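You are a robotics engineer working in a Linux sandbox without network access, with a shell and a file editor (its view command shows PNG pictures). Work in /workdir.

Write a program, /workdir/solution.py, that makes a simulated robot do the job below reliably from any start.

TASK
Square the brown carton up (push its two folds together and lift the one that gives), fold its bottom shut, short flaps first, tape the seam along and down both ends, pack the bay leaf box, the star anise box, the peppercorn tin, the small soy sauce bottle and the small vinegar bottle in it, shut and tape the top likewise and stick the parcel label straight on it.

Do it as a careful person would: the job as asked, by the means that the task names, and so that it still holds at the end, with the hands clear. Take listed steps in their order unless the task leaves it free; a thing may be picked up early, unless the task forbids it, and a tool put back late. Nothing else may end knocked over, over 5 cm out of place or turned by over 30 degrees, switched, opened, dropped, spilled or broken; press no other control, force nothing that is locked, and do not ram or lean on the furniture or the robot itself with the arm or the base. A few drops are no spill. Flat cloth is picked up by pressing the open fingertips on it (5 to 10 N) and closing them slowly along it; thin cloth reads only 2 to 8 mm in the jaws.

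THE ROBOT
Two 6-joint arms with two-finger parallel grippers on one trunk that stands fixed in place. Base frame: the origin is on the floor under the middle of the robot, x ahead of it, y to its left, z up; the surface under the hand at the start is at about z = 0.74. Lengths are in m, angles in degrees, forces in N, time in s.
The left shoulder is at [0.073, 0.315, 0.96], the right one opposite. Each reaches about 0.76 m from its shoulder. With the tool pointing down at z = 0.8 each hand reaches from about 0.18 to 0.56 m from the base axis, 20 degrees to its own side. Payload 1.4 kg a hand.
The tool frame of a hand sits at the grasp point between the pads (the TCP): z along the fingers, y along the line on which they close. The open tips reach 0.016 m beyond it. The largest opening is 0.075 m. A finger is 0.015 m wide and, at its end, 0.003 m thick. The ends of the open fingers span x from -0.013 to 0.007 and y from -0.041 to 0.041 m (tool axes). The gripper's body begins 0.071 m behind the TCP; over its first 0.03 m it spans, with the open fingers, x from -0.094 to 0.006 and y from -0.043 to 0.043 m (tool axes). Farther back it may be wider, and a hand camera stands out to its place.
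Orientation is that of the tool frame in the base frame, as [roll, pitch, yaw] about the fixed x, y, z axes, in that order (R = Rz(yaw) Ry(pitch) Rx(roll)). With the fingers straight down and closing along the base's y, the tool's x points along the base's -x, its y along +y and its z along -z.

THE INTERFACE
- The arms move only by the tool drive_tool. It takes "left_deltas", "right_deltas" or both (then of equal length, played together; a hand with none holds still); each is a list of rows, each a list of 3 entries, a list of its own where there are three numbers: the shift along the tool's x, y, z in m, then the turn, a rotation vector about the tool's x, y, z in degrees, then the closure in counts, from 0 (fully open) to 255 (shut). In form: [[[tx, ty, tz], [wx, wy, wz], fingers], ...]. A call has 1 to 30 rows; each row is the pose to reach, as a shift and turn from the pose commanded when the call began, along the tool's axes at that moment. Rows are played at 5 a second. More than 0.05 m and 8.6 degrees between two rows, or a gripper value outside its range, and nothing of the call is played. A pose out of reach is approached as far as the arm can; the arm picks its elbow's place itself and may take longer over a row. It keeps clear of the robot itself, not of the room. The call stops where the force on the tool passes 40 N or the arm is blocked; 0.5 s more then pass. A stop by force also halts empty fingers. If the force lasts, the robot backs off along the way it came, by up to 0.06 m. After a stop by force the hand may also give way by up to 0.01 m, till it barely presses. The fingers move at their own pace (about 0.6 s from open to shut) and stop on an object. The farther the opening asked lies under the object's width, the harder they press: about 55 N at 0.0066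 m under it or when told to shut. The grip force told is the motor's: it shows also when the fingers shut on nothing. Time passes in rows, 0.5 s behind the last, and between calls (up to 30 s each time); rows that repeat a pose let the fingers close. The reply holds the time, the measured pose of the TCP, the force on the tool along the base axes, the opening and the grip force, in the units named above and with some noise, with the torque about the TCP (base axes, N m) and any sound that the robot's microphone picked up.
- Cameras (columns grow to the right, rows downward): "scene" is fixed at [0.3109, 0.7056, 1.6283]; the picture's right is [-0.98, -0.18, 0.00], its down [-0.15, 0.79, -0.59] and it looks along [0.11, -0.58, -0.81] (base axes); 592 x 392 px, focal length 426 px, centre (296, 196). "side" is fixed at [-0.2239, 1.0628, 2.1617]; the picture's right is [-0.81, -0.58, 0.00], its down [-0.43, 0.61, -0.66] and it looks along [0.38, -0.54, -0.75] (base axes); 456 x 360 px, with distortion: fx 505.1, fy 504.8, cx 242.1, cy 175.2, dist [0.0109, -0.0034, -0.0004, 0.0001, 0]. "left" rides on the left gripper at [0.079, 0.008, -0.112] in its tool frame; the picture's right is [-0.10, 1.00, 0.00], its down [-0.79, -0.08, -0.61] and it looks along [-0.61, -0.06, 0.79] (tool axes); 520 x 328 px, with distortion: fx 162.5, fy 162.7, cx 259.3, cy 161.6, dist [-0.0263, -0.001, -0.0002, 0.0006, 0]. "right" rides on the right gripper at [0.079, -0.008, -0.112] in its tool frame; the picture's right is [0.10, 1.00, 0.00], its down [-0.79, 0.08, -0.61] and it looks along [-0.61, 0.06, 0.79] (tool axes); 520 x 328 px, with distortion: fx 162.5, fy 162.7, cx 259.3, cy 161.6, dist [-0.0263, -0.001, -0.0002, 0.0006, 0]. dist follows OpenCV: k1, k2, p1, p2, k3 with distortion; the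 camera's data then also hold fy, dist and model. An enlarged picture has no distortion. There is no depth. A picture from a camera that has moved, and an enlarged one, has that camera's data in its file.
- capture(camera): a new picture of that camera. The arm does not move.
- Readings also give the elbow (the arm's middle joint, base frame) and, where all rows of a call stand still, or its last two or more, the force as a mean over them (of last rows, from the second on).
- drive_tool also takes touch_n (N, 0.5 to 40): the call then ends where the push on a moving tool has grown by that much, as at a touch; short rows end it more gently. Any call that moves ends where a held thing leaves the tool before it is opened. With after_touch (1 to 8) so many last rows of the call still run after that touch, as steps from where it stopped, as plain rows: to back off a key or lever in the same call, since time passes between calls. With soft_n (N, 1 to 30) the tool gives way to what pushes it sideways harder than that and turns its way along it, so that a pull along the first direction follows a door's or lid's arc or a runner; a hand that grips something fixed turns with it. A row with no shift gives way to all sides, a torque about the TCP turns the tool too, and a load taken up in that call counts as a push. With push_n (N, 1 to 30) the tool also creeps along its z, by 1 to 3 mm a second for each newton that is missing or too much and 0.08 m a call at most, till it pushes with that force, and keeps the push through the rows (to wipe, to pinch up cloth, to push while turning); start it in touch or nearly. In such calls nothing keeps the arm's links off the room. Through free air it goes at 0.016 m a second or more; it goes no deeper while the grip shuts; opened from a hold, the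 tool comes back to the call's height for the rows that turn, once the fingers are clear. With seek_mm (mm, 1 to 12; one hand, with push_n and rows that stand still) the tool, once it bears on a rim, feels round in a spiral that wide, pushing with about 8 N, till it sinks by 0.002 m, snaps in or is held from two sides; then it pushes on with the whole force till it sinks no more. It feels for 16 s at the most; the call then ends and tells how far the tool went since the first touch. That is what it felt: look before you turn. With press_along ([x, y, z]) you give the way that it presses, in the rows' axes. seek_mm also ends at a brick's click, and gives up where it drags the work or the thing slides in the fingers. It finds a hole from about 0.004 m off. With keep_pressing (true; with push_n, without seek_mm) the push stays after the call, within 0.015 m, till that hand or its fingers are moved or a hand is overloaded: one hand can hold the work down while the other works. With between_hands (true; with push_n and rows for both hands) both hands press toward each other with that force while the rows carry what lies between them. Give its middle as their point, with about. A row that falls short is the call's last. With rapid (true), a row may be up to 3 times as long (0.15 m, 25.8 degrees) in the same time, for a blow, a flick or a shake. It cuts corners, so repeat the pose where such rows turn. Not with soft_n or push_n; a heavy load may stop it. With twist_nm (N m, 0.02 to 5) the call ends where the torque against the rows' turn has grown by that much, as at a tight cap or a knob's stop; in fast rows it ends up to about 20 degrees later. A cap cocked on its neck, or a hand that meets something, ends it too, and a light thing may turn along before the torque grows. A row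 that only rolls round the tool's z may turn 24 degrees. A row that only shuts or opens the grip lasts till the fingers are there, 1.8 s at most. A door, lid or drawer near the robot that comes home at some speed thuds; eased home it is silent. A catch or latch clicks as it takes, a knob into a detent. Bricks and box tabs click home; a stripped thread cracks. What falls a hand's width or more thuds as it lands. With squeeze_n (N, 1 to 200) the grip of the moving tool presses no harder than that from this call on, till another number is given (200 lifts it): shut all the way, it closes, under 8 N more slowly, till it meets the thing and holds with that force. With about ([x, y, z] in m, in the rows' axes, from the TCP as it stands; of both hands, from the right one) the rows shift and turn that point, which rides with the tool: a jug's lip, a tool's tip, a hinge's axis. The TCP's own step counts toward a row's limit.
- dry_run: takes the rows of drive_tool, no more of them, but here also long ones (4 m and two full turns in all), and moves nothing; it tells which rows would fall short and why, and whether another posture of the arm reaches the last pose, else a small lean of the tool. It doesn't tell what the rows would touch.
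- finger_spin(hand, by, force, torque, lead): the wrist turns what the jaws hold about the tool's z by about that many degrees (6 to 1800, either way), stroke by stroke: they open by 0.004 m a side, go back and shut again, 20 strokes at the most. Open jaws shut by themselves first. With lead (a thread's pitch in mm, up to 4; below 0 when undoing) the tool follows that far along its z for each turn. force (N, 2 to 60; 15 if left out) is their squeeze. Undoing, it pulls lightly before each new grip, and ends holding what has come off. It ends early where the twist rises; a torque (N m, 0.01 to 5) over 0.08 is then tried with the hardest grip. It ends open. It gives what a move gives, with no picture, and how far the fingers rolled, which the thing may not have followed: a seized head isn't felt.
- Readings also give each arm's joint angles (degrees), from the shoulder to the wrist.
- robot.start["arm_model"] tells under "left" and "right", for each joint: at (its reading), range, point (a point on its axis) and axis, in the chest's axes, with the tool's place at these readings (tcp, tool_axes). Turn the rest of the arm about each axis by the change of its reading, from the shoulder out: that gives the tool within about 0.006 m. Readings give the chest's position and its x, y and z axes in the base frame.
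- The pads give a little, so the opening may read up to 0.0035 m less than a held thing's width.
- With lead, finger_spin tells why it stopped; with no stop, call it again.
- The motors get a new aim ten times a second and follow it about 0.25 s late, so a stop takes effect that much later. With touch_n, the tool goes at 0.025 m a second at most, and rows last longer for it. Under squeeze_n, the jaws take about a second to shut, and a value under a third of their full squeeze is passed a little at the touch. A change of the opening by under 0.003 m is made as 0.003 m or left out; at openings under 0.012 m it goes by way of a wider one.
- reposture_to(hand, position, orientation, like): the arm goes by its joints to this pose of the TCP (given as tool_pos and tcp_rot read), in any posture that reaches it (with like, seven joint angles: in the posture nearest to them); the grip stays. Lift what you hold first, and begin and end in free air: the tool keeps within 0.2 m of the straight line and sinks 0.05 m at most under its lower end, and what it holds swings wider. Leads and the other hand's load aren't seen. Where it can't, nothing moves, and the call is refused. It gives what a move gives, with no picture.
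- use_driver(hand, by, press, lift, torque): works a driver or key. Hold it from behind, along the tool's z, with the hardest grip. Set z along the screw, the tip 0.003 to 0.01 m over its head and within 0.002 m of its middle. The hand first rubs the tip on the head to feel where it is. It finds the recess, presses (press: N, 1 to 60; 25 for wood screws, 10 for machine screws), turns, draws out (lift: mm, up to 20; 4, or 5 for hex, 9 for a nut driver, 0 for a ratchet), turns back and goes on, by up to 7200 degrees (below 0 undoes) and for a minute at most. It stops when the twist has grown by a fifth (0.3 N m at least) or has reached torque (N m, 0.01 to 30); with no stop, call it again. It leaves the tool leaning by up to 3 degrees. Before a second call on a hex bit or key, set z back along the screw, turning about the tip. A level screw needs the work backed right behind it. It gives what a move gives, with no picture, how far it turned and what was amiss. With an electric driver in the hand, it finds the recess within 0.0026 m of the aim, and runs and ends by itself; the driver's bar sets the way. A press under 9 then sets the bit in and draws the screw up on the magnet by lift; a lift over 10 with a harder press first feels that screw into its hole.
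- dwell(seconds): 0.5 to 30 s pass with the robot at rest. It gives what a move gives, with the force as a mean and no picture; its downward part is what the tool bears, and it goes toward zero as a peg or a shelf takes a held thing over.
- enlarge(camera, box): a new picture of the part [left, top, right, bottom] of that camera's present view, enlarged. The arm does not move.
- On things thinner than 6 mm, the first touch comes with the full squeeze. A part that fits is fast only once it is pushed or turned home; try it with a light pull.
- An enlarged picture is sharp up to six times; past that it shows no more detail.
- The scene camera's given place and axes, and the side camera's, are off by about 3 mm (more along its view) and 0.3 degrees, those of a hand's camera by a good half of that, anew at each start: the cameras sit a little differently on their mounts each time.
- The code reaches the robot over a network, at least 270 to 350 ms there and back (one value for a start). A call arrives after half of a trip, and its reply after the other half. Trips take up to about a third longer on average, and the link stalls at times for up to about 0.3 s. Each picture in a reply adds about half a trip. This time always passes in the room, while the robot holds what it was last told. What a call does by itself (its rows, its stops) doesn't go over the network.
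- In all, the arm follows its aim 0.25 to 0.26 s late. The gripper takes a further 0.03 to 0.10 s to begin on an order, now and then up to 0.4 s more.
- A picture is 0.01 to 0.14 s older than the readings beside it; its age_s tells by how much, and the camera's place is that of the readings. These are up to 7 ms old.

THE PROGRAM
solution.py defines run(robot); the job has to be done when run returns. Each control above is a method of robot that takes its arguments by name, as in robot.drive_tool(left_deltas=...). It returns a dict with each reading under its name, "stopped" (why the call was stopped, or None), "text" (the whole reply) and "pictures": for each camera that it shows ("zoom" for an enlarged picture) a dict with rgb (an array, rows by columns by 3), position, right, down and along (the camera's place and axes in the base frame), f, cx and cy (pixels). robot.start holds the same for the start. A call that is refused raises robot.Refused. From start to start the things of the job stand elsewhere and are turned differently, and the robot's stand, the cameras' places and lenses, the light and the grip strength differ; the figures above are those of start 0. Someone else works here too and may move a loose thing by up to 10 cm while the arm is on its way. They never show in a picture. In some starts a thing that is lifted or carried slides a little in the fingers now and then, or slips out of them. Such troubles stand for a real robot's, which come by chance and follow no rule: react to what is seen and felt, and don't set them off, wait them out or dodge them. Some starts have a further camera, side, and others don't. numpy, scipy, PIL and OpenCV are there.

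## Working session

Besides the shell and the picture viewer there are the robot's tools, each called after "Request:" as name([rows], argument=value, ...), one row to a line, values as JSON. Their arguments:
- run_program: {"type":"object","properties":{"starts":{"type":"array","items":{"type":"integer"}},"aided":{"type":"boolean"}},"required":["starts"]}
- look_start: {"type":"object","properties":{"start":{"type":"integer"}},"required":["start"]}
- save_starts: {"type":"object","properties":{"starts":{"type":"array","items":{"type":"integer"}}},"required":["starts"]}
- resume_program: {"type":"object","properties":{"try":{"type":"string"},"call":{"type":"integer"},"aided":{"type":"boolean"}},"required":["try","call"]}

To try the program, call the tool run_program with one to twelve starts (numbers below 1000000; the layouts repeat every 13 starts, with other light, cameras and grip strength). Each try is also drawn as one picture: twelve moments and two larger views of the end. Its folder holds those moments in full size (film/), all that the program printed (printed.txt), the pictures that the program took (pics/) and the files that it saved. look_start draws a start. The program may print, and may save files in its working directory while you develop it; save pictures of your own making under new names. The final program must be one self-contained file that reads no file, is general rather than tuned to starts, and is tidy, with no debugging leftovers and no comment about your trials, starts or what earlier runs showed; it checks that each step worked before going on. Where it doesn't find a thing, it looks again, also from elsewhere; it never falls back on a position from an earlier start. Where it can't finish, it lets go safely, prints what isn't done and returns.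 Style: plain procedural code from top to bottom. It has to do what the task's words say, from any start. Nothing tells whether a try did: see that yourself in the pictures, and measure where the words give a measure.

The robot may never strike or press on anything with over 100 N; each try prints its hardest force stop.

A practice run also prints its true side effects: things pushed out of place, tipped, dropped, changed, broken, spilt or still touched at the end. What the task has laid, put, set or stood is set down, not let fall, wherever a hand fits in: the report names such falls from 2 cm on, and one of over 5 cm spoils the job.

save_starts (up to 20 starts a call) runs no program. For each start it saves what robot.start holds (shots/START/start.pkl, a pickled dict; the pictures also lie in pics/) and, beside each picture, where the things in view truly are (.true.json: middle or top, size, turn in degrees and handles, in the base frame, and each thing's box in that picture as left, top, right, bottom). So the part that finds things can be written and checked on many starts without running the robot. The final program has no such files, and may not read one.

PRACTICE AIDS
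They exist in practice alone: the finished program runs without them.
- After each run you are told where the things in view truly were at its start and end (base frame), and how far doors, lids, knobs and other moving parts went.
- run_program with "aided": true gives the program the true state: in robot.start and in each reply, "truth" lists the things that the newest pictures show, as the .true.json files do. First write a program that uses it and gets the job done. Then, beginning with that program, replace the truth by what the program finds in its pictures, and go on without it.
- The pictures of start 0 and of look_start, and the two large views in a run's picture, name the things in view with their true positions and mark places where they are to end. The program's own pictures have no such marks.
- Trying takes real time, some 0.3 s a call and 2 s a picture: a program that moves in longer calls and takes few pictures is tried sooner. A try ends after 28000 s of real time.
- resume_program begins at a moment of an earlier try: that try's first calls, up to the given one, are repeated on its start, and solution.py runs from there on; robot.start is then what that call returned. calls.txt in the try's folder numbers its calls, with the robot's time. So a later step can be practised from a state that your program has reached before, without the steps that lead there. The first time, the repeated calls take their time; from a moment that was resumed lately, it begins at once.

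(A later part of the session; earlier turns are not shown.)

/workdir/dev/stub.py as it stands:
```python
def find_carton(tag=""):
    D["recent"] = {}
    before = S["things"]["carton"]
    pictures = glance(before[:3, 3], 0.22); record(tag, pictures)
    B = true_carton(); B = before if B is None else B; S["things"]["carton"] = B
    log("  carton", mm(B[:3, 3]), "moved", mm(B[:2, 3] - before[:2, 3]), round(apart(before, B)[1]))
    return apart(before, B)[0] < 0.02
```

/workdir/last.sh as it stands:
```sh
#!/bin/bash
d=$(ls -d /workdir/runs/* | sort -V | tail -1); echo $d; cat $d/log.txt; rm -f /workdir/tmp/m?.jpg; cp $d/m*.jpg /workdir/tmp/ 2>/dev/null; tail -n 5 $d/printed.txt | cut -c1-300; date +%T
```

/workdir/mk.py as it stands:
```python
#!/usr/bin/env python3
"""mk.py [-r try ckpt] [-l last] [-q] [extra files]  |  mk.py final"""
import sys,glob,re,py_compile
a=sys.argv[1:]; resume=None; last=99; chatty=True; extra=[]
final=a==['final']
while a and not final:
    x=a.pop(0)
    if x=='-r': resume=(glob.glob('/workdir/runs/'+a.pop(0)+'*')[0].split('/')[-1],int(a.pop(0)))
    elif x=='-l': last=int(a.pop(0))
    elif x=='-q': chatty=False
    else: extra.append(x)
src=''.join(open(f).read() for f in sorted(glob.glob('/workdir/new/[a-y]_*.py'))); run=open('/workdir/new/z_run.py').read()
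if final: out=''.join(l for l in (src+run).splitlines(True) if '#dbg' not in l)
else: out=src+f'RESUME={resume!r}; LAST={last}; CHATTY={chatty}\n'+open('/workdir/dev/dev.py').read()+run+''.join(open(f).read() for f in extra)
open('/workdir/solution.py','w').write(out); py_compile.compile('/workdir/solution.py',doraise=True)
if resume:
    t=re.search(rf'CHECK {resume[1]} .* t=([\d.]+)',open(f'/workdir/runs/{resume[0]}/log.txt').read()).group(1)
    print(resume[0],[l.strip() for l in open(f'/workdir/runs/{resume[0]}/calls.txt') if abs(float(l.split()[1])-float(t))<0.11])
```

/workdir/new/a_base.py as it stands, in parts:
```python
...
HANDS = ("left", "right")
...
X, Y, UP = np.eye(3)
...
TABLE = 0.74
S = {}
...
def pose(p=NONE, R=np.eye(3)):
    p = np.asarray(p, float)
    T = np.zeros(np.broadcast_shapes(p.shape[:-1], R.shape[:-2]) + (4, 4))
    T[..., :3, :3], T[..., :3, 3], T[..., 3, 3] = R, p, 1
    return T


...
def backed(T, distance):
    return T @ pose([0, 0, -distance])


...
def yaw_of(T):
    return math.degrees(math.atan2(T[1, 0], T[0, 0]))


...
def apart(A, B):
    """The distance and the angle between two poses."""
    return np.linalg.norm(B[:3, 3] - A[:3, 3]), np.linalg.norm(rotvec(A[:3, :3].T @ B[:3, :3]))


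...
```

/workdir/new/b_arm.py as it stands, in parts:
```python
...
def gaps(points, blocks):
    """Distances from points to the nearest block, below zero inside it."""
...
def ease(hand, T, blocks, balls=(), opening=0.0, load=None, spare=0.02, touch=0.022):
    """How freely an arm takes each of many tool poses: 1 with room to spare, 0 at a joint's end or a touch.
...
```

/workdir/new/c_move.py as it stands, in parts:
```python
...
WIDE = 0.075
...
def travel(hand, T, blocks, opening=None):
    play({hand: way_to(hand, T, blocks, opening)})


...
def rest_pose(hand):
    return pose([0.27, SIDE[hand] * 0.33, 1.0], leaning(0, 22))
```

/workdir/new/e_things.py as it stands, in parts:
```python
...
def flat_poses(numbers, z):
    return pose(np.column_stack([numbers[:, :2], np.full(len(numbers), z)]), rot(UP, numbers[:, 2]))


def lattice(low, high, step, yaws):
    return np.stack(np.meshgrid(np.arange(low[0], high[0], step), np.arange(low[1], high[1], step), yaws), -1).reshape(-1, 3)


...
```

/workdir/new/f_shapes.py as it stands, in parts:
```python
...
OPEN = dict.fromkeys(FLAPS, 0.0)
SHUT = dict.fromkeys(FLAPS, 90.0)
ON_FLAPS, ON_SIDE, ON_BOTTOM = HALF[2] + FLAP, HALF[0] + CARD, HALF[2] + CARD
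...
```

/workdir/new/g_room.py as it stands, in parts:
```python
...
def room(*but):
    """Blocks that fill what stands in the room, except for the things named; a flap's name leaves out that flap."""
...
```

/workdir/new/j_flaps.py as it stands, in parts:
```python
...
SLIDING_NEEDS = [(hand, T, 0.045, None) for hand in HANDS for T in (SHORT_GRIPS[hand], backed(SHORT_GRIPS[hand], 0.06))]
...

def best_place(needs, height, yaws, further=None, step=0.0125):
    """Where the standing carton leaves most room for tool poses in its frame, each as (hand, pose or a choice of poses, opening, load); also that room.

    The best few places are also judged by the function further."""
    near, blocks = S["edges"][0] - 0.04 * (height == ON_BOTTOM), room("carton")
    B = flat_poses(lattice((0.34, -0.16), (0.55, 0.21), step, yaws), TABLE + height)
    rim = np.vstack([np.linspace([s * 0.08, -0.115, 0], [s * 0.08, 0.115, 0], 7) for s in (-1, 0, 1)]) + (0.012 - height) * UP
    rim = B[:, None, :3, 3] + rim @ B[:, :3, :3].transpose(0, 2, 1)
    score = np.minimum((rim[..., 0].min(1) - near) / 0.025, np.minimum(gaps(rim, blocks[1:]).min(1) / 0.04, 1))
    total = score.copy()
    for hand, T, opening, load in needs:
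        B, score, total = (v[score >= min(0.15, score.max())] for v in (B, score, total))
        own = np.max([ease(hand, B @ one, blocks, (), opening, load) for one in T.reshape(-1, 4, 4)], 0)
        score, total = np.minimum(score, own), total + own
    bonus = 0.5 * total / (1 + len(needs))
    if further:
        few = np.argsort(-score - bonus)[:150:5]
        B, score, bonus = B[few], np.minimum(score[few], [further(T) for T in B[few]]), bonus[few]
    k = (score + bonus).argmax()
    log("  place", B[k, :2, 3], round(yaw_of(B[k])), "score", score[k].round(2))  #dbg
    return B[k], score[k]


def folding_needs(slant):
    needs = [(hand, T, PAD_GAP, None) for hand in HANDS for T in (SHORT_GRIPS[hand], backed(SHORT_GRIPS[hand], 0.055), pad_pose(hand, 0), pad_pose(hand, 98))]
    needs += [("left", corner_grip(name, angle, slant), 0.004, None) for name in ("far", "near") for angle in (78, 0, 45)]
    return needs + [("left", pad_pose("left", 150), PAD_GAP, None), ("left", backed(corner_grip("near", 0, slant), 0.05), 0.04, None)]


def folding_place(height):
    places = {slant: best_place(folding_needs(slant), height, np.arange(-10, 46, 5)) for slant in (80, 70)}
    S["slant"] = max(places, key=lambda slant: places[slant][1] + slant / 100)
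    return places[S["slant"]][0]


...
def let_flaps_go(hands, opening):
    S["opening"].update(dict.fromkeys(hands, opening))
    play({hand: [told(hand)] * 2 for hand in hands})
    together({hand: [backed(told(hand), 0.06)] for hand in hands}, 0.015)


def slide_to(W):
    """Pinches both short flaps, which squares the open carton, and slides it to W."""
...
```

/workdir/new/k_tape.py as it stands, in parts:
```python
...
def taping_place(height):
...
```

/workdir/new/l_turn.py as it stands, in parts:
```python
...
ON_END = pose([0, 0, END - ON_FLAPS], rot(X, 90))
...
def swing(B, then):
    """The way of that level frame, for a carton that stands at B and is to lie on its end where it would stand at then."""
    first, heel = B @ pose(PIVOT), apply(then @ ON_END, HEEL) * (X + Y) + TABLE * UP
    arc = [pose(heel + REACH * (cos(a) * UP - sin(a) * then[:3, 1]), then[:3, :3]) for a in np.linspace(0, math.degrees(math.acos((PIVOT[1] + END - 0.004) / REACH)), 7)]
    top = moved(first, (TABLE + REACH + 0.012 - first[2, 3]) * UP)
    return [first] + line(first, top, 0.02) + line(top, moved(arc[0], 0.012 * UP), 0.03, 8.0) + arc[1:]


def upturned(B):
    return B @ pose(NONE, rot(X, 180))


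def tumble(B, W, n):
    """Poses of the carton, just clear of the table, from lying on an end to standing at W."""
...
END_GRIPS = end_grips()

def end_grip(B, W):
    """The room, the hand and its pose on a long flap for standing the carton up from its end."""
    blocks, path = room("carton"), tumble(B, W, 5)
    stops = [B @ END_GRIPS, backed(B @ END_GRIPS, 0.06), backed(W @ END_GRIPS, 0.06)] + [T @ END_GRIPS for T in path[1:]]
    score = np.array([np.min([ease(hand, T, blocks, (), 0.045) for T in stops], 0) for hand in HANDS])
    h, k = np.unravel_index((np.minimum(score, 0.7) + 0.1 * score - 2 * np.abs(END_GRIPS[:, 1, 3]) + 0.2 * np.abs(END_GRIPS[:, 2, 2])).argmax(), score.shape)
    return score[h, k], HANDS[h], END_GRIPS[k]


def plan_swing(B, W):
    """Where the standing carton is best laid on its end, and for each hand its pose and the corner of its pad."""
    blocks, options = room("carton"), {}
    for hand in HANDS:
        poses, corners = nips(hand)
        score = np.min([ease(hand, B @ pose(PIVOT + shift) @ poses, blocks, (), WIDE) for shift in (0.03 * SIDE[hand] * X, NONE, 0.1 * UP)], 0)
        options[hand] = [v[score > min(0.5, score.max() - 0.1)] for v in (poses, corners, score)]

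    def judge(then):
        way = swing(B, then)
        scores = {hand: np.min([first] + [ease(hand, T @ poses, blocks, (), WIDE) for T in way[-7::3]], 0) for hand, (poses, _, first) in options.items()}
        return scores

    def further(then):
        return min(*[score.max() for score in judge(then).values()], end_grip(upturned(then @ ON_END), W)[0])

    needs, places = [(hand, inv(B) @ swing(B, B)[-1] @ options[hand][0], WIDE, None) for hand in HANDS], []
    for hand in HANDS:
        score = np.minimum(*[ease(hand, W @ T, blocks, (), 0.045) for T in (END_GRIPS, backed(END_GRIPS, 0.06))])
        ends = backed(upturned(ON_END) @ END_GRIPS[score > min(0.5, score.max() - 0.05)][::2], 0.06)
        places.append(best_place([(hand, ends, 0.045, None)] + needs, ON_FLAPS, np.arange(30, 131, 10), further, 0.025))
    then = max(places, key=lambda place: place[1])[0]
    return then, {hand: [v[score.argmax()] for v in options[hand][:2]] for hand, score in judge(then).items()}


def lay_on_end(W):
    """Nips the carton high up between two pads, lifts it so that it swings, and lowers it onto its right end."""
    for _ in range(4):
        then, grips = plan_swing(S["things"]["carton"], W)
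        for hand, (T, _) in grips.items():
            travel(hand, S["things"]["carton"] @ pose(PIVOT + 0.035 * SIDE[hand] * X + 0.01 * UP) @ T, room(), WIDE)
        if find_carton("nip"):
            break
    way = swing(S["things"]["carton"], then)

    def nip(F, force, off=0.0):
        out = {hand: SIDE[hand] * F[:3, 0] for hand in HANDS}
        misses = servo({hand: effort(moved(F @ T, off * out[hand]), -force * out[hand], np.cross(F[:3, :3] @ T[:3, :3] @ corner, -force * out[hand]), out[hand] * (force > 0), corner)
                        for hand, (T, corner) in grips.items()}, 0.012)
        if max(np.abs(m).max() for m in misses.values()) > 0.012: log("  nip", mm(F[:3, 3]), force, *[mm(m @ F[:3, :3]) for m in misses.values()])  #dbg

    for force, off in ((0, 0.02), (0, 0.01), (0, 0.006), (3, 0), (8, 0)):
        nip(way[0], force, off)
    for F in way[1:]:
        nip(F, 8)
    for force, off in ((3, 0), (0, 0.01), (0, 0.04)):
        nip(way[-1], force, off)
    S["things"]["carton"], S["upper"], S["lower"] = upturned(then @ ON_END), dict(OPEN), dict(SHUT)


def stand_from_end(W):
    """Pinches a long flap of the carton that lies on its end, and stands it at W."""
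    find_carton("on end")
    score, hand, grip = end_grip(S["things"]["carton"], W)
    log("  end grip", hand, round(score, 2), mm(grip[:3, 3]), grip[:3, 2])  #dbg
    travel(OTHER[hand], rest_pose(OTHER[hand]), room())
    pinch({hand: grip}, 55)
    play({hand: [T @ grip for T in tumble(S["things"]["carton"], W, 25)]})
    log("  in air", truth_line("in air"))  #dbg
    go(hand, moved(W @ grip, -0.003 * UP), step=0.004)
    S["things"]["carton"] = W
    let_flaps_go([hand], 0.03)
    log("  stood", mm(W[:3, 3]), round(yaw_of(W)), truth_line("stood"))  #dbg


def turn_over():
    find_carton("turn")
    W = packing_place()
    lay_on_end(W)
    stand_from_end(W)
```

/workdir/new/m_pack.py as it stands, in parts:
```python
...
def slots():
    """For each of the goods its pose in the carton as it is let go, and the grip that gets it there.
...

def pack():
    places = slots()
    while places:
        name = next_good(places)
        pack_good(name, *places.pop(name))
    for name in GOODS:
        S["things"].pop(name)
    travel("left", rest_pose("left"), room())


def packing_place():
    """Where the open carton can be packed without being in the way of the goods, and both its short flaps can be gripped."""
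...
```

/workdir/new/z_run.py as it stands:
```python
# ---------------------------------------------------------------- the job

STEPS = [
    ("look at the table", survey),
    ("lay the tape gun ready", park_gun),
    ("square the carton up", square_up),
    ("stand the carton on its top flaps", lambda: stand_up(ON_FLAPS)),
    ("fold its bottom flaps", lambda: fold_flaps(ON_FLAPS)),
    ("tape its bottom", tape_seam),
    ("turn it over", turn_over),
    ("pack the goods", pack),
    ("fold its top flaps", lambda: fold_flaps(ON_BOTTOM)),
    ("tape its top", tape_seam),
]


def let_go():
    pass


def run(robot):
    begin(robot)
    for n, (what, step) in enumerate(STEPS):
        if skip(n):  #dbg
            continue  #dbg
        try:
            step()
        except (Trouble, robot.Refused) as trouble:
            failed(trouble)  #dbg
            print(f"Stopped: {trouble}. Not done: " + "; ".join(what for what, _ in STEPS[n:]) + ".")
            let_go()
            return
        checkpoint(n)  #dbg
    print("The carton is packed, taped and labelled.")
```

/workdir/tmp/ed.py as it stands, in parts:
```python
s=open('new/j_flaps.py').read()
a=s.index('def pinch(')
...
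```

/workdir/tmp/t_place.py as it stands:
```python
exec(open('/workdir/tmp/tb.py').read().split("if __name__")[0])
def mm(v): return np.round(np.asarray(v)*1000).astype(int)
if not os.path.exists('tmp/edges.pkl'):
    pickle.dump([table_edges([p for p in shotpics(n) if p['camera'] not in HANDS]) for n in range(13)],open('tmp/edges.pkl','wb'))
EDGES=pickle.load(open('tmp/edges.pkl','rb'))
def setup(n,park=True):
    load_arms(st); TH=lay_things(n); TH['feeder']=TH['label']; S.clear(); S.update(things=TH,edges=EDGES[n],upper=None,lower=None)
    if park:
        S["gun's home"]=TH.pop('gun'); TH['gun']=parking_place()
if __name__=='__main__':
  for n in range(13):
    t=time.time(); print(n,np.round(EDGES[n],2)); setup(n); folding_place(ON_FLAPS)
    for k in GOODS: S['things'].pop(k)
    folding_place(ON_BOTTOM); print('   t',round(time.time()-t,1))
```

```bash
cd /workdir && python - <<'E'
p='new/j_flaps.py'; s=open(p).read()
a=s.index('def best_place('); b=s.index('def folding_needs')
s=s[:a]+'''def good_places(needs, height, yaws, step):
    """Places for the standing carton that leave room for tool poses in its frame, each as (hand, pose or a choice of poses, opening, load).

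    Returns them with the least and the mean of that room."""
    near, blocks = S["edges"][0] - 0.04 * (height == ON_BOTTOM), room("carton")
    B = flat_poses(lattice((0.34, -0.16), (0.55, 0.21), step, yaws), TABLE + height)
    rim = np.vstack([np.linspace([s * 0.08, -0.115, 0], [s * 0.08, 0.115, 0], 7) for s in (-1, 0, 1)]) + (0.012 - height) * UP
    rim = B[:, None, :3, 3] + rim @ B[:, :3, :3].transpose(0, 2, 1)
    score = np.minimum((rim[..., 0].min(1) - near) / 0.025, np.minimum(gaps(rim, blocks[1:]).min(1) / 0.04, 1))
    total = score.copy()
    for hand, T, opening, load in needs:
        B, score, total = (v[score >= min(0.15, score.max())] for v in (B, score, total))
        own = np.max([ease(hand, B @ one, blocks, (), opening, load) for one in T.reshape(-1, 4, 4)], 0)
        score, total = np.minimum(score, own), total + own
    return B, score, total / (1 + len(needs))


def best_place(needs, height, yaws, further=None, step=0.0125):
    """The best of the good places and the room it leaves; the best few are also judged by the function further."""
    B, score, mean = good_places(needs, height, yaws, step)
    if further:
        few = np.argsort(-score - mean / 2)[:150:5]
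        B, score, mean = B[few], np.minimum(score[few], [further(T) for T in B[few]]), mean[few]
    k = (score + mean / 2).argmax()
    log("  place", B[k, :2, 3], round(yaw_of(B[k])), "score", score[k].round(2))  #dbg
    return B[k], score[k]


'''+s[b:]
open(p,'w').write(s)
p='new/l_turn.py'; s=open(p).read()
a=s.index('def end_grip(B, W)'); b=s.index('def plan_swing')
s=s[:a]+'''def room_for_end_grips(B):
    blocks = room("carton")
    return np.array([np.minimum(*[ease(hand, T, blocks, (), 0.045) for T in (B @ END_GRIPS, backed(B @ END_GRIPS, 0.06))]) for hand in HANDS])


def landings():
    """Places from which the carton can be slid on, with the room that each hand has at each for each of the END_GRIPS."""
    W, score, _ = good_places(SLIDING_NEEDS, ON_BOTTOM, np.arange(-15, 46, 15), 0.04)
    W = W[score > min(0.7, score.max() - 0.1)]
    return W, np.array([room_for_end_grips(T) for T in W])


def end_grip(B, W, there):
    """The room, the hand, its pose on a long flap and the landing for standing the carton up from its end."""
    score, blocks, choices = np.minimum(there, room_for_end_grips(B)), room("carton"), []
    flaw = 2 * np.abs(END_GRIPS[:, 1, 3]) - 0.2 * np.abs(END_GRIPS[:, 2, 2]) + 0.4 * np.linalg.norm(W[:, :2, 3] - B[:2, 3], axis=1)[:, None, None]
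    for w, h, k in zip(*np.unravel_index(np.argsort(flaw - np.minimum(score, 0.8), None)[:60:3], score.shape)):
        least = min(score[w, h, k], ease(HANDS[h], np.array(tumble(B, W[w], 7)) @ END_GRIPS[k], blocks).min())
        choices.append((min(least, 0.8) - flaw[w, 0, k], least, HANDS[h], END_GRIPS[k], W[w]))
    return max(choices, key=lambda choice: choice[0])[1:]


'''+s[b:]
s=s.replace('def plan_swing(B, W):','def plan_swing(B, W, there):').replace('end_grip(upturned(then @ ON_END), W)[0]','end_grip(upturned(then @ ON_END), W, there)[0]')
s=s.replace('''    for hand in HANDS:
        score = np.minimum(*[ease(hand, W @ T, blocks, (), 0.045) for T in (END_GRIPS, backed(END_GRIPS, 0.06))])
        ends''','''    for hand, score in zip(HANDS, there.max(0)):
        ends''')
s=s.replace('END_GRIPS[score > min(0.5, score.max() - 0.05)][::2]','END_GRIPS[score > min(0.7, score.max() - 0.05)][::3]')
s=s.replace('def lay_on_end(W):','def lay_on_end(W, there):').replace('plan_swing(S["things"]["carton"], W)','plan_swing(S["things"]["carton"], W, there)')
s=s.replace('''def stand_from_end(W):
    """Pinches a long flap of the carton that lies on its end, and stands it at W."""
    find_carton("on end")
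    score, hand, grip = end_grip(S["things"]["carton"], W)''','''def stand_from_end(W, there):
    """Pinches a long flap of the carton that lies on its end, and stands it on its bottom."""
    find_carton("on end")
    score, hand, grip, W = end_grip(S["things"]["carton"], W, there)''')
s=s.replace('''    W = packing_place()
    lay_on_end(W)
    stand_from_end(W)''','''    W, there = landings()
    lay_on_end(W, there)
    stand_from_end(W, there)
    slide_to(packing_place())
    let_flaps_go(HANDS, 0.03)
''')
open(p,'w').write(s)
E
cat > tmp/t_turn.py <<'E'
exec(open('/workdir/tmp/t_place.py').read().split("if __name__=='__main__':\n  for")[0])
log=lambda *a:None
for n in range(13):
    t=time.time(); setup(n); folding_place(ON_FLAPS); B=taping_place(ON_FLAPS); S['things']['carton']=B; S['upper']=dict(SHUT); S['lower']=dict(OPEN)
    P=packing_place(); t1=time.time(); W,there=landings(); t2=time.time()
    then,grips=plan_swing(B,W,there); way=swing(B,then)
    sc=[min(ease(h,np.array(way)@T,room('carton'),(),WIDE)) for h,(T,c) in grips.items()]
    e=end_grip(upturned(then@ON_END),W,there)
    print(n,mm(B[:2,3]),round(yaw_of(B)),'then',mm(then[:2,3]),round(yaw_of(then)),np.round(sc,2),'| W',len(W),mm(e[3][:2,3]),round(yaw_of(e[3])),round(e[0],2),e[1],mm(e[2][:2,3]),e[2][1,2].round(2),'P',mm(P[:2,3]),round(yaw_of(P)),'t',round(t2-t1),round(time.time()-t2))
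E
python tmp/t_turn.py
```

```text
0 [ 490 -148] 45 then [490 115] 110 [0.81 0.81] | W 145 [ 380 -160] 15 0.77 right [-77  20] 0.34 P [378 153] 20 t 1 2
1 [ 478 -135] 45 then [490 115] 110 [0.81 0.81] | W 148 [ 380 -160] 15 0.77 right [-77  20] 0.34 P [390 178] 40 t 1 2
2 [ 503 -110] 45 then [ 540 -160] 80 [0.82 0.81] | W 105 [ 420 -160] 15 0.8 right [-77  60] 0.64 P [415  78] 20 t 1 2
3 [465 -35] 45 then [440 190] 130 [0.82 0.77] | W 127 [380 -80] 30 0.75 right [-77  20] 0.34 P [353 128] 30 t 1 1
4 [465 -10] 45 then [440 -60] 60 [0.76 1.  ] | W 149 [ 340 -160] 15 0.67 right [77 60] 0.64 P [340 115] 30 t 1 2
5 [ 465 -160] 45 then [ 415 -160] 50 [0.87 0.98] | W 96 [ 380 -160] 0 0.69 right [77 60] 0.64 P [340 103] 30 t 1 1
6 [ 465 -160] 45 then [ 415 -160] 50 [0.87 0.98] | W 114 [ 380 -160] 0 0.69 right [77 60] 0.64 P [365  65] 40 t 1 1
7 [465 -10] 45 then [440 -85] 60 [0.76 1.  ] | W 116 [ 340 -160] 15 0.7 right [77 60] 0.64 P [340  78] 30 t 1 1
8 [ 478 -135] 45 then [440 115] 120 [0.76 0.74] | W 117 [380  40] 45 0.67 right [-77  20] 0.34 P [340 140] 40 t 1 1
9 [ 503 -110] 50 then [ 515 -110] 110 [0.86 0.83] | W 78 [ 420 -120] 15 0.79 right [-77  60] 0.64 P [415  65] 20 t 0 1
10 [ 465 -160] 45 then [ 415 -160] 50 [0.87 0.98] | W 86 [ 380 -160] 0 0.69 right [77 60] 0.64 P [340  28] 30 t 1 1
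11 [490  65] 55 then [490 190] 120 [0.8  0.84] | W 136 [420 160] -15 0.69 left [-77  20] 0.34 P [390 178] 40 t 1 2
12 [ 465 -148] 45 then [465  40] 110 [0.83 0.77] | W 135 [420   0] 30 0.74 right [-77  60] 0.64 P [390 178] 40 t 1 2
```

```bash
cd /workdir && python - <<'E'
p='new/l_turn.py'; s=open(p).read()
a=s.index('    def judge(then):'); b=s.index('    needs, places = ')
s=s[:a]+'''    def judge(then):
        way = swing(B, then)
        return {hand: np.min([first] + [ease(hand, T @ poses, blocks, (), WIDE) for T in way[-7::3]], 0) for hand, (poses, _, first) in options.items()}

    def further(then):
        score, _, _, landing = end_grip(upturned(then @ ON_END), W, there)
        fuss = np.add(apart(B, then), apart(then, pose(landing[:3, 3], landing[:3, :3]))) @ [0.25, 0.0008]
        return min(*[score.max() for score in judge(then).values()], score, 0.75) - fuss

'''+s[b:]
s=s.replace('apart(then, pose(landing[:3, 3], landing[:3, :3]))','apart(then, landing)')
open(p,'w').write(s)
E
python tmp/t_turn.py && ./mk.py -r 077 5 -l 7 dev/stub.py
```

```text
0 [ 490 -148] 45 then [ 490 -160] 70 [0.85 0.9 ] | W 145 [ 380 -160] 15 0.67 right [77 60] 0.64 P [378 153] 20 t 1 2
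1 [ 478 -135] 45 then [ 515 -110] 90 [0.84 0.81] | W 148 [ 460 -120] 15 0.77 right [-77  60] 0.64 P [390 178] 40 t 1 2
2 [ 503 -110] 45 then [540 -35] 70 [0.82 0.94] | W 105 [ 420 -160] 15 0.76 right [-77  40] 0.34 P [415  78] 20 t 1 3
3 [465 -35] 45 then [440 140] 120 [0.82 0.83] | W 127 [420   0] 30 0.7 right [-77  20] 0.34 P [353 128] 30 t 1 1
4 [465 -10] 45 then [440 -60] 60 [0.76 1.  ] | W 149 [ 340 -160] 15 0.67 right [77 60] 0.64 P [340 115] 30 t 1 2
5 [ 465 -160] 45 then [ 415 -160] 50 [0.87 0.98] | W 96 [ 380 -160] 0 0.69 right [77 60] 0.64 P [340 103] 30 t 1 1
6 [ 465 -160] 45 then [ 415 -160] 50 [0.87 0.98] | W 114 [ 380 -160] 0 0.69 right [77 60] 0.64 P [365  65] 40 t 1 1
7 [465 -10] 45 then [440 -85] 60 [0.76 1.  ] | W 116 [ 340 -160] 15 0.7 right [77 60] 0.64 P [340  78] 30 t 1 1
8 [ 478 -135] 45 then [440 115] 120 [0.76 0.74] | W 117 [380  40] 45 0.67 right [-77  20] 0.34 P [340 140] 40 t 1 1
9 [ 503 -110] 50 then [ 515 -160] 100 [0.86 0.83] | W 78 [ 500 -120] 15 0.73 right [-77  60] 0.64 P [415  65] 20 t 0 1
10 [ 465 -160] 45 then [ 415 -160] 50 [0.87 0.98] | W 86 [ 380 -160] 0 0.69 right [77 60] 0.64 P [340  28] 30 t 1 1
11 [490  65] 55 then [ 440 -110] 50 [0.77 1.  ] | W 136 [ 380 -160] 15 0.66 right [77 60] 0.64 P [390 178] 40 t 1 2
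12 [ 465 -148] 45 then [465  40] 110 [0.83 0.77] | W 135 [420   0] 30 0.74 right [-77  60] 0.64 P [390 178] 40 t 1 2
077_start0 ['387 797.4 s dwell']
```

Request:
resume_program(try="077_start0", call=387, aided=true)

```text
start 0: the program ran to its end; ended at 971 s after 101 calls; force stops 0; side effects: padala pepper is still touched; picture: runs/083_start0/film.png
truly, at the start (base frame, m): brown carton middle [0.419, 0.047, 0.742], turned -91.0 degrees; bay leaf box middle [0.67, 0.404, 0.76], turned 139.0 degrees; brown carton inside top [0.375, 0.048, 0.818], turned -91.0 degrees; star anise box middle [0.585, 0.306, 0.764], turned 139.0 degrees; peppercorn tin middle [0.497, 0.33, 0.772], turned 139.0 degrees; small soy sauce bottle middle [0.633, 0.49, 0.784], turned 139.0 degrees; small vinegar bottle middle [0.564, 0.41, 0.784], turned 139.0 degrees; parcel label middle [0.461, -0.459, 0.815], turned -94.0 degrees; label feeder middle [0.487, -0.461, 0.777], turned -94.0 degrees; red tape gun middle [0.469, -0.287, 0.769], turned -4.0 degrees; brown carton right bottom flap middle [0.33, -0.136, 0.744], turned to -0.0 degrees (shut 90.0, open 0.0); brown carton back bottom flap middle [0.327, -0.101, 0.751], turned to 0.0 degrees (shut 90.0, open 0.0); brown carton back wall middle [0.416, -0.103, 0.751], turned to 178.0 degrees (shut 90.0, open 0.0); brown carton back top flap middle [0.504, -0.105, 0.751], turned to 0.0 degrees (shut 90.0, open 0.0)
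truly, at the end (base frame, m): brown carton middle [0.318, 0.086, 0.792], turned 120.0 degrees; bay leaf box middle [0.67, 0.404, 0.76], turned 139.0 degrees; brown carton inside top [0.385, 0.124, 0.748], turned 120.0 degrees; star anise box middle [0.585, 0.306, 0.764], turned 139.0 degrees; peppercorn tin middle [0.403, 0.075, 0.973], turned 141.0 degrees; small soy sauce bottle middle [0.633, 0.49, 0.784], turned 139.0 degrees; small vinegar bottle middle [0.564, 0.41, 0.784], turned 139.0 degrees; parcel label middle [0.461, -0.459, 0.815], turned -94.0 degrees; brown carton left top flap middle [0.44, 0.027, 0.878], turned to -0.3 degrees (shut 90.0, open 0.0); brown carton front top flap middle [0.318, 0.086, 0.881], turned to 0.2 degrees (shut 90.0, open 0.0); brown carton back top flap middle [0.45, 0.163, 0.882], turned to 0.5 degrees (shut 90.0, open 0.0); brown carton left wall middle [0.44, 0.028, 0.793], turned to 89.6 degrees (shut 90.0, open 0.0); brown carton right top flap middle [0.328, 0.222, 0.878], turned to -1.4 degrees (shut 90.0, open 0.0); brown carton left bottom flap middle [0.421, 0.061, 0.746], turned to 89.7 degrees (shut 90.0, open 0.0); brown carton back wall middle [0.451, 0.163, 0.793], turned to 90.4 degrees (shut 90.0, open 0.0); brown carton front bottom flap middle [0.351, 0.105, 0.742], turned to 90.0 degrees (shut 90.0, open 0.0)
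truly, parts that move: brown carton right bottom flap turns from 90 (shut) to 0 (open) degrees: -0 at the start, -0 to 89.8 on the way, 89.7 at the end; brown carton back bottom flap turns from 90 (shut) to 0 (open) degrees: 0 at the start, 0 to 89.9 on the way, 89.8 at the end; brown carton back wall turns from 90 (shut) to 0 (open) degrees: 178 at the start, 90.4 to 178 on the way, 90.4 at the end; brown carton back top flap turns from 90 (shut) to 0 (open) degrees: 0 at the start, -1.8 to 0.8 on the way, 0.5 at the end; brown carton left wall turns from 90 (shut) to 0 (open) degrees: 89.6 at the start, 89.6 to 89.6 on the way, 89.6 at the end; brown carton left bottom flap turns from 90 (shut) to 0 (open) degrees: 91.6 at the start, 89.7 to 91.6 on the way, 89.7 at the end; brown carton left top flap turns from 90 (shut) to 0 (open) degrees: 0.1 at the start, -0.6 to 0.7 on the way, -0.3 at the end; brown carton front bottom flap turns from 90 (shut) to 0 (open) degrees: 90.2 at the start, 90 to 90.2 on the way, 90 at the end
Stopped: the arm stopped (out of reach). Not done: pack the goods; fold its top flaps; tape its top.
```

```bash
cd /workdir && ./last.sh
```

```text
/workdir/runs/083_start0
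carton [470 -88 866] moved [6 -3] 2
place [0.515 0.065] 90 score 0.59
place [0.465 -0.16 ] 70 score 0.62
carton [470 -88 866] moved [0 0] 0
nip [404 -47 918] 8 [-6 7 -12] [5 -2 -7]
nip [493 -170 928] 0 [0 -1 -14] [1 0 -4]
carton [464 -159 854] moved [-1 1] 3
end grip right 0.59 [77 20 106] [0. 0.342 -0.94 ]
carton [464 -159 854] moved [0 0] 0
pinch ('right', 0.0027, array([0, 0, -1])) c=[504 -178 855] y=249 t=90 rw=90 B:r90,b90 T:l0,r1,f0,b0
in air c=[383 -164 753] y=195 t=88 rw=90 B:r90,b90 T:l0,r1,f0,b-2
stood [380 -160 794] 15 c=[381 -163 748] y=195 t=90 lw=90 B:b90 T:l0,r1,f0,b0
place [0.378 0.128] 30 score 0.79
carton [381 -163 794] moved [1 -3] 0
pinch ('left', 0.003, array([0, -1, -3])) ('right', 0.003, array([1, 2, -1])) c=[307 -183 792] y=195 t=90 lw=90 B:l90,r90 T:l-0,r-0,f0,b0
placed [378 128 794] 30 c=[376 124 750] y=210 t=91 lw=90 B:l90,r90 T:l-0,r-2,f0,b0
CHECK 6 turn it over t=942.9 cpu=8
take peppercorn tin score 1.0 tool [0.341 -0.591 -0.731]
seen peppercorn tin [0.487 0.333 0.772] 0 0.72 miss [-10 3] -139
took 0.0486 [-1 0 -2]
FAILED the arm stopped (out of reach) [' pack_good(name, *places.pop(name))', ' File "solution.py", line 1827, in pack_good', ' ~~~~~~^^^^^^^^^^^^^^^^^^^^^^^^^^^^^^^^^^^^^^^^^^^^^^^^^^^^^^^^^^^', ' play({hand: way_to(hand, T, blocks, opening)})', ' File "solution.py", line 391, in play']
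last: ['left_joint angles: [20.9, 6.6, 0.0, 101.9, 35.8, 54.4, -18.8]', 'left hand out of reach, approached as far as the arm can: row 23 (row 23: the arm would meet the other arm; short by 0.012 m and 2.0 degrees)', 'right_joint angles: [43.3, 27.7, 0.0, 79.9, 42.1, 97.7, 13.5]', "left joints allow a turn about the tool's z of: [100.0, -140.0]"]
Stopped: the arm stopped (out of reach). Not done: pack the goods; fold its top flaps; tape its top.
21:43:05
```

```bash
cd /workdir && python - <<'E'
p='new/m_pack.py'; s=open(p).read()
s=s.replace('''def pack():
    places = slots()
''','''def pack():
    travel("right", rest_pose("right"), room())
    places = slots()
''')
open(p,'w').write(s)
E
./mk.py -r 083 6 -l 7 dev/stub.py
```

```text
083_start0 ['475 942.9 s dwell']
```

Request:
resume_program(try="083_start0", call=475, aided=true)

```text
start 0: the program ran to its end; ended at 1289 s after 211 calls; force stops 0; side effects: none; picture: runs/084_start0/film.png
truly, at the start (base frame, m): brown carton middle [0.419, 0.047, 0.742], turned -91.0 degrees; bay leaf box middle [0.67, 0.404, 0.76], turned 139.0 degrees; brown carton inside top [0.375, 0.048, 0.818], turned -91.0 degrees; star anise box middle [0.585, 0.306, 0.764], turned 139.0 degrees; peppercorn tin middle [0.497, 0.33, 0.772], turned 139.0 degrees; small soy sauce bottle middle [0.633, 0.49, 0.784], turned 139.0 degrees; small vinegar bottle middle [0.564, 0.41, 0.784], turned 139.0 degrees; parcel label middle [0.461, -0.459, 0.815], turned -94.0 degrees; label feeder middle [0.487, -0.461, 0.777], turned -94.0 degrees; red tape gun middle [0.469, -0.287, 0.769], turned -4.0 degrees; brown carton right bottom flap middle [0.33, -0.136, 0.744], turned to -0.0 degrees (shut 90.0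, open 0.0); brown carton back bottom flap middle [0.327, -0.101, 0.751], turned to 0.0 degrees (shut 90.0, open 0.0); brown carton back wall middle [0.416, -0.103, 0.751], turned to 178.0 degrees (shut 90.0, open 0.0); brown carton back top flap middle [0.504, -0.105, 0.751], turned to 0.0 degrees (shut 90.0, open 0.0)
truly, at the end (base frame, m): brown carton middle [0.318, 0.086, 0.792], turned 120.0 degrees; bay leaf box middle [0.438, 0.081, 0.803], turned 31.0 degrees; star anise box middle [0.44, 0.081, 0.768], turned 31.0 degrees; peppercorn tin middle [0.381, 0.04, 0.775], turned 138.0 degrees; small soy sauce bottle middle [0.358, 0.113, 0.784], turned -78.0 degrees; small vinegar bottle middle [0.399, 0.149, 0.784], turned 178.0 degrees; parcel label middle [0.461, -0.459, 0.815], turned -94.0 degrees; brown carton right top flap middle [0.328, 0.222, 0.878], turned to -1.4 degrees (shut 90.0, open 0.0); brown carton right wall middle [0.329, 0.222, 0.793], turned to 89.6 degrees (shut 90.0, open 0.0); brown carton back top flap middle [0.45, 0.163, 0.882], turned to 0.5 degrees (shut 90.0, open 0.0); brown carton front top flap middle [0.318, 0.086, 0.881], turned to 0.2 degrees (shut 90.0, open 0.0); brown carton back wall middle [0.451, 0.163, 0.793], turned to 90.4 degrees (shut 90.0, open 0.0); label feeder middle [0.487, -0.461, 0.777], turned -94.0 degrees; brown carton back bottom flap middle [0.418, 0.144, 0.742], turned to 89.8 degrees (shut 90.0, open 0.0); red tape gun middle [0.326, -0.599, 0.769], turned 33.0 degrees; brown carton front bottom flap middle [0.351, 0.105, 0.742], turned to 89.9 degrees (shut 90.0, open 0.0)
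truly, parts that move: brown carton right bottom flap turns from 90 (shut) to 0 (open) degrees: -0 at the start, -0 to 89.7 on the way, 89.7 at the end; brown carton back bottom flap turns from 90 (shut) to 0 (open) degrees: 0 at the start, 0 to 89.9 on the way, 89.8 at the end; brown carton back wall turns from 90 (shut) to 0 (open) degrees: 178 at the start, 90.4 to 178 on the way, 90.4 at the end; brown carton back top flap turns from 90 (shut) to 0 (open) degrees: 0 at the start, -1.8 to 0.8 on the way, 0.5 at the end; brown carton left wall turns from 90 (shut) to 0 (open) degrees: 89.6 at the start, 89.6 to 89.6 on the way, 89.6 at the end; brown carton left bottom flap turns from 90 (shut) to 0 (open) degrees: 91.6 at the start, 89.7 to 91.6 on the way, 89.7 at the end; brown carton left top flap turns from 90 (shut) to 0 (open) degrees: 0.1 at the start, -0.6 to 0.7 on the way, -0.3 at the end; brown carton front bottom flap turns from 90 (shut) to 0 (open) degrees: 90.2 at the start, 89.9 to 90.2 on the way, 89.9 at the end
The carton is packed, taped and labelled.
```

```bash
cd /workdir && ./last.sh
```

```text
/workdir/runs/084_start0
take peppercorn tin score 1.0 tool [0.341 -0.591 -0.731]
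seen peppercorn tin [0.488 0.333 0.772] 0 0.73 miss [-9 3] -139
took 0.0486 [0 0 -1]
carton [376 124 794] moved [-1 -3] 0
down 145 [-1 0 9] 0.0486
put [-1 0 0] 0.0486
in peppercorn tin [-5 3 -6] c=[376 124 748] y=210 t=90 lw=90 B:l90,f90 T:l-0,r-1,f0,b0
take star anise box score 1.0 tool [0.421 0.486 -0.766]
seen star anise box [0.578 0.306 0.764] 140 0.46 miss [-7 0] 1
took 0.044 [-1 1 -1]
carton [376 124 794] moved [0 0] 0
down 150 [-1 0 6] 0.044
put [0 0 -1] 0.044
in star anise box [0 2 -4] c=[376 124 748] y=210 t=90 lw=90 B:l90,b90 T:l-0,r-1,f0,b0
take small vinegar bottle score 0.64 tool [0.021 0.12 -0.993]
seen small vinegar bottle [0.556 0.412 0.784] 0 0.7 miss [-8 2] -139
took 0.0254 [0 0 0]
carton [376 124 794] moved [0 0] 0
down 200 [0 1 -5] 0.0254
put [1 -2 -1] 0.0254
in small vinegar bottle [2 -1 -1] c=[376 124 748] y=210 t=90 lw=90 B:r90 T:l-0,r-1,f0,b0
take small soy sauce bottle score 1.0 tool [0.754 -0.133 -0.643]
seen small soy sauce bottle [0.625 0.492 0.784] 0 0.69 miss [-8 2] -139
took 0.0254 [5 1 3]
staging [322 400]
put [1 -1 2] 0.0254
take small soy sauce bottle score 0.9 tool [-0.018 0.067 -0.998]
seen small soy sauce bottle [0.32 0.402 0.784] 0 0.65 miss [-10 5] -106
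take small soy sauce bottle score 0.89 tool [0.035 -0.06 -0.998]
seen small soy sauce bottle [0.32 0.4 0.784] 0 0.29 miss [-10 3] -106
seen small soy sauce bottle [0.323 0.398 0.784] 0 0.48 miss [-7 1] -106
took 0.0254 [1 -1 -1]
carton [376 124 794] moved [0 0] 0
put [1 -1 2] 0.0254
in small soy sauce bottle [-3 -4 -2] c=[376 124 748] y=210 t=90 lw=90 B:f90 T:l-0,r-1,f0,b0
take bay leaf box score 0.86 tool [0.468 0.53 -0.707]
seen bay leaf box [0.662 0.404 0.76 ] 137 0.61 miss [-8 0] -2
took 0.0473 [0 1 -2]
staging [322 -100]
down 40 [0 -2 10] 0.0473
put [-1 0 0] 0.0473
take bay leaf box score 1.0 tool [0.321 -0.557 -0.766]
seen bay leaf box [0.319 -0.096 0.76 ] 31 0.6 miss [-13 2] -1
took 0.047 [-1 1 -2]
carton [376 124 794] moved [0 0] 0
down 121 [0 0 5] 0.047
put [-1 1 -1] 0.047
in bay leaf box [-1 -6 -5] c=[309 86 792] y=210 t=90 lw=90 B:l90,f90,b90 T:l-0,r-1,f0,b0
CHECK 7 pack the goods t=1288.7 cpu=14
The carton is packed, taped and labelled.
21:54:35
```

View /workdir/tmp/m0.jpg

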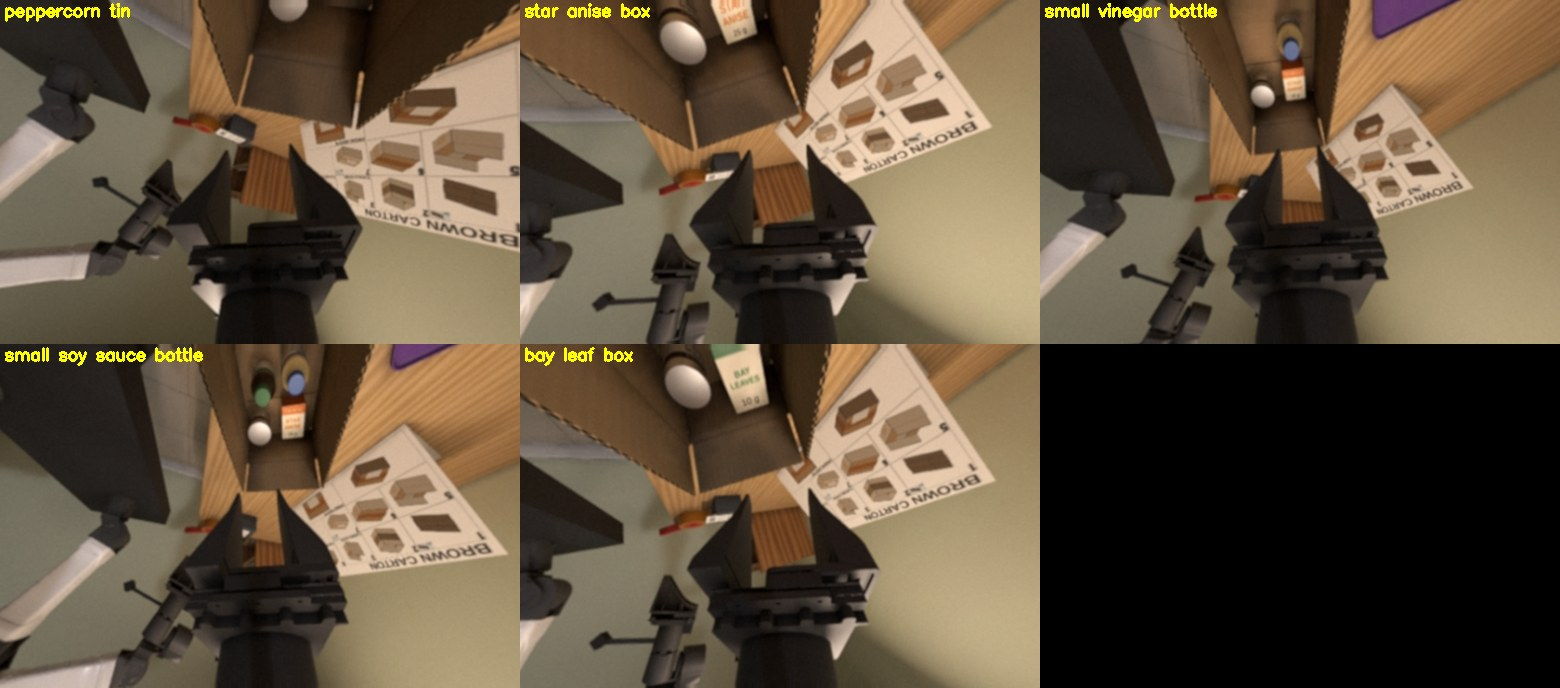

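```bash
cd /workdir; ./mk.py -r 084 7 -l 9 dev/stub.py
```

```text
084_start0 ['686 1288.7 s dwell']
```

Request:
resume_program(try="084_start0", call=686, aided=true)

```text
start 0: the program ran to its end; ended at 1668 s after 223 calls; force stops 0; side effects: none; picture: runs/085_start0/film.png
truly, at the start (base frame, m): brown carton middle [0.419, 0.047, 0.742], turned -91.0 degrees; bay leaf box middle [0.67, 0.404, 0.76], turned 139.0 degrees; brown carton inside top [0.375, 0.048, 0.818], turned -91.0 degrees; star anise box middle [0.585, 0.306, 0.764], turned 139.0 degrees; peppercorn tin middle [0.497, 0.33, 0.772], turned 139.0 degrees; small soy sauce bottle middle [0.633, 0.49, 0.784], turned 139.0 degrees; small vinegar bottle middle [0.564, 0.41, 0.784], turned 139.0 degrees; parcel label middle [0.461, -0.459, 0.815], turned -94.0 degrees; label feeder middle [0.487, -0.461, 0.777], turned -94.0 degrees; red tape gun middle [0.469, -0.287, 0.769], turned -4.0 degrees; brown carton right bottom flap middle [0.33, -0.136, 0.744], turned to -0.0 degrees (shut 90.0, open 0.0); brown carton back bottom flap middle [0.327, -0.101, 0.751], turned to 0.0 degrees (shut 90.0, open 0.0); brown carton back wall middle [0.416, -0.103, 0.751], turned to 178.0 degrees (shut 90.0, open 0.0); brown carton back top flap middle [0.504, -0.105, 0.751], turned to 0.0 degrees (shut 90.0, open 0.0)
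truly, at the end (base frame, m): brown carton middle [0.45, -0.211, 0.792], turned 135.0 degrees; bay leaf box middle [0.566, -0.183, 0.803], turned 47.0 degrees; peppercorn tin middle [0.523, -0.238, 0.775], turned 154.0 degrees; small soy sauce bottle middle [0.481, -0.174, 0.784], turned -63.0 degrees; small vinegar bottle middle [0.511, -0.128, 0.784], turned -166.0 degrees; parcel label middle [0.461, -0.459, 0.815], turned -94.0 degrees; red tape gun middle [0.324, -0.592, 0.769], turned 37.0 degrees; label feeder middle [0.487, -0.461, 0.777], turned -94.0 degrees; goods tray middle [0.596, 0.383, 0.746], turned 139.0 degrees
truly, parts that move: brown carton right bottom flap turns from 90 (shut) to 0 (open) degrees: -0 at the start, -0 to 89.7 on the way, 89.7 at the end; brown carton back bottom flap turns from 90 (shut) to 0 (open) degrees: 0 at the start, 0 to 89.9 on the way, 89.9 at the end; brown carton back wall turns from 90 (shut) to 0 (open) degrees: 178 at the start, 90.4 to 178 on the way, 90.6 at the end; brown carton back top flap turns from 90 (shut) to 0 (open) degrees: 0 at the start, 0 to 90.3 on the way, 90.2 at the end; brown carton left top flap turns from 90 (shut) to 0 (open) degrees: -0.3 at the start, -2.3 to 102.3 on the way, 89.9 at the end; brown carton right top flap turns from 90 (shut) to 0 (open) degrees: -1.4 at the start, -1.4 to 156.2 on the way, 94.7 at the end; brown carton front top flap turns from 90 (shut) to 0 (open) degrees: 0.2 at the start, -0 to 90.3 on the way, 90.2 at the end; brown carton left wall turns from 90 (shut) to 0 (open) degrees: 89.6 at the start, 89.4 to 89.6 on the way, 89.4 at the end
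The carton is packed, taped and labelled.
```

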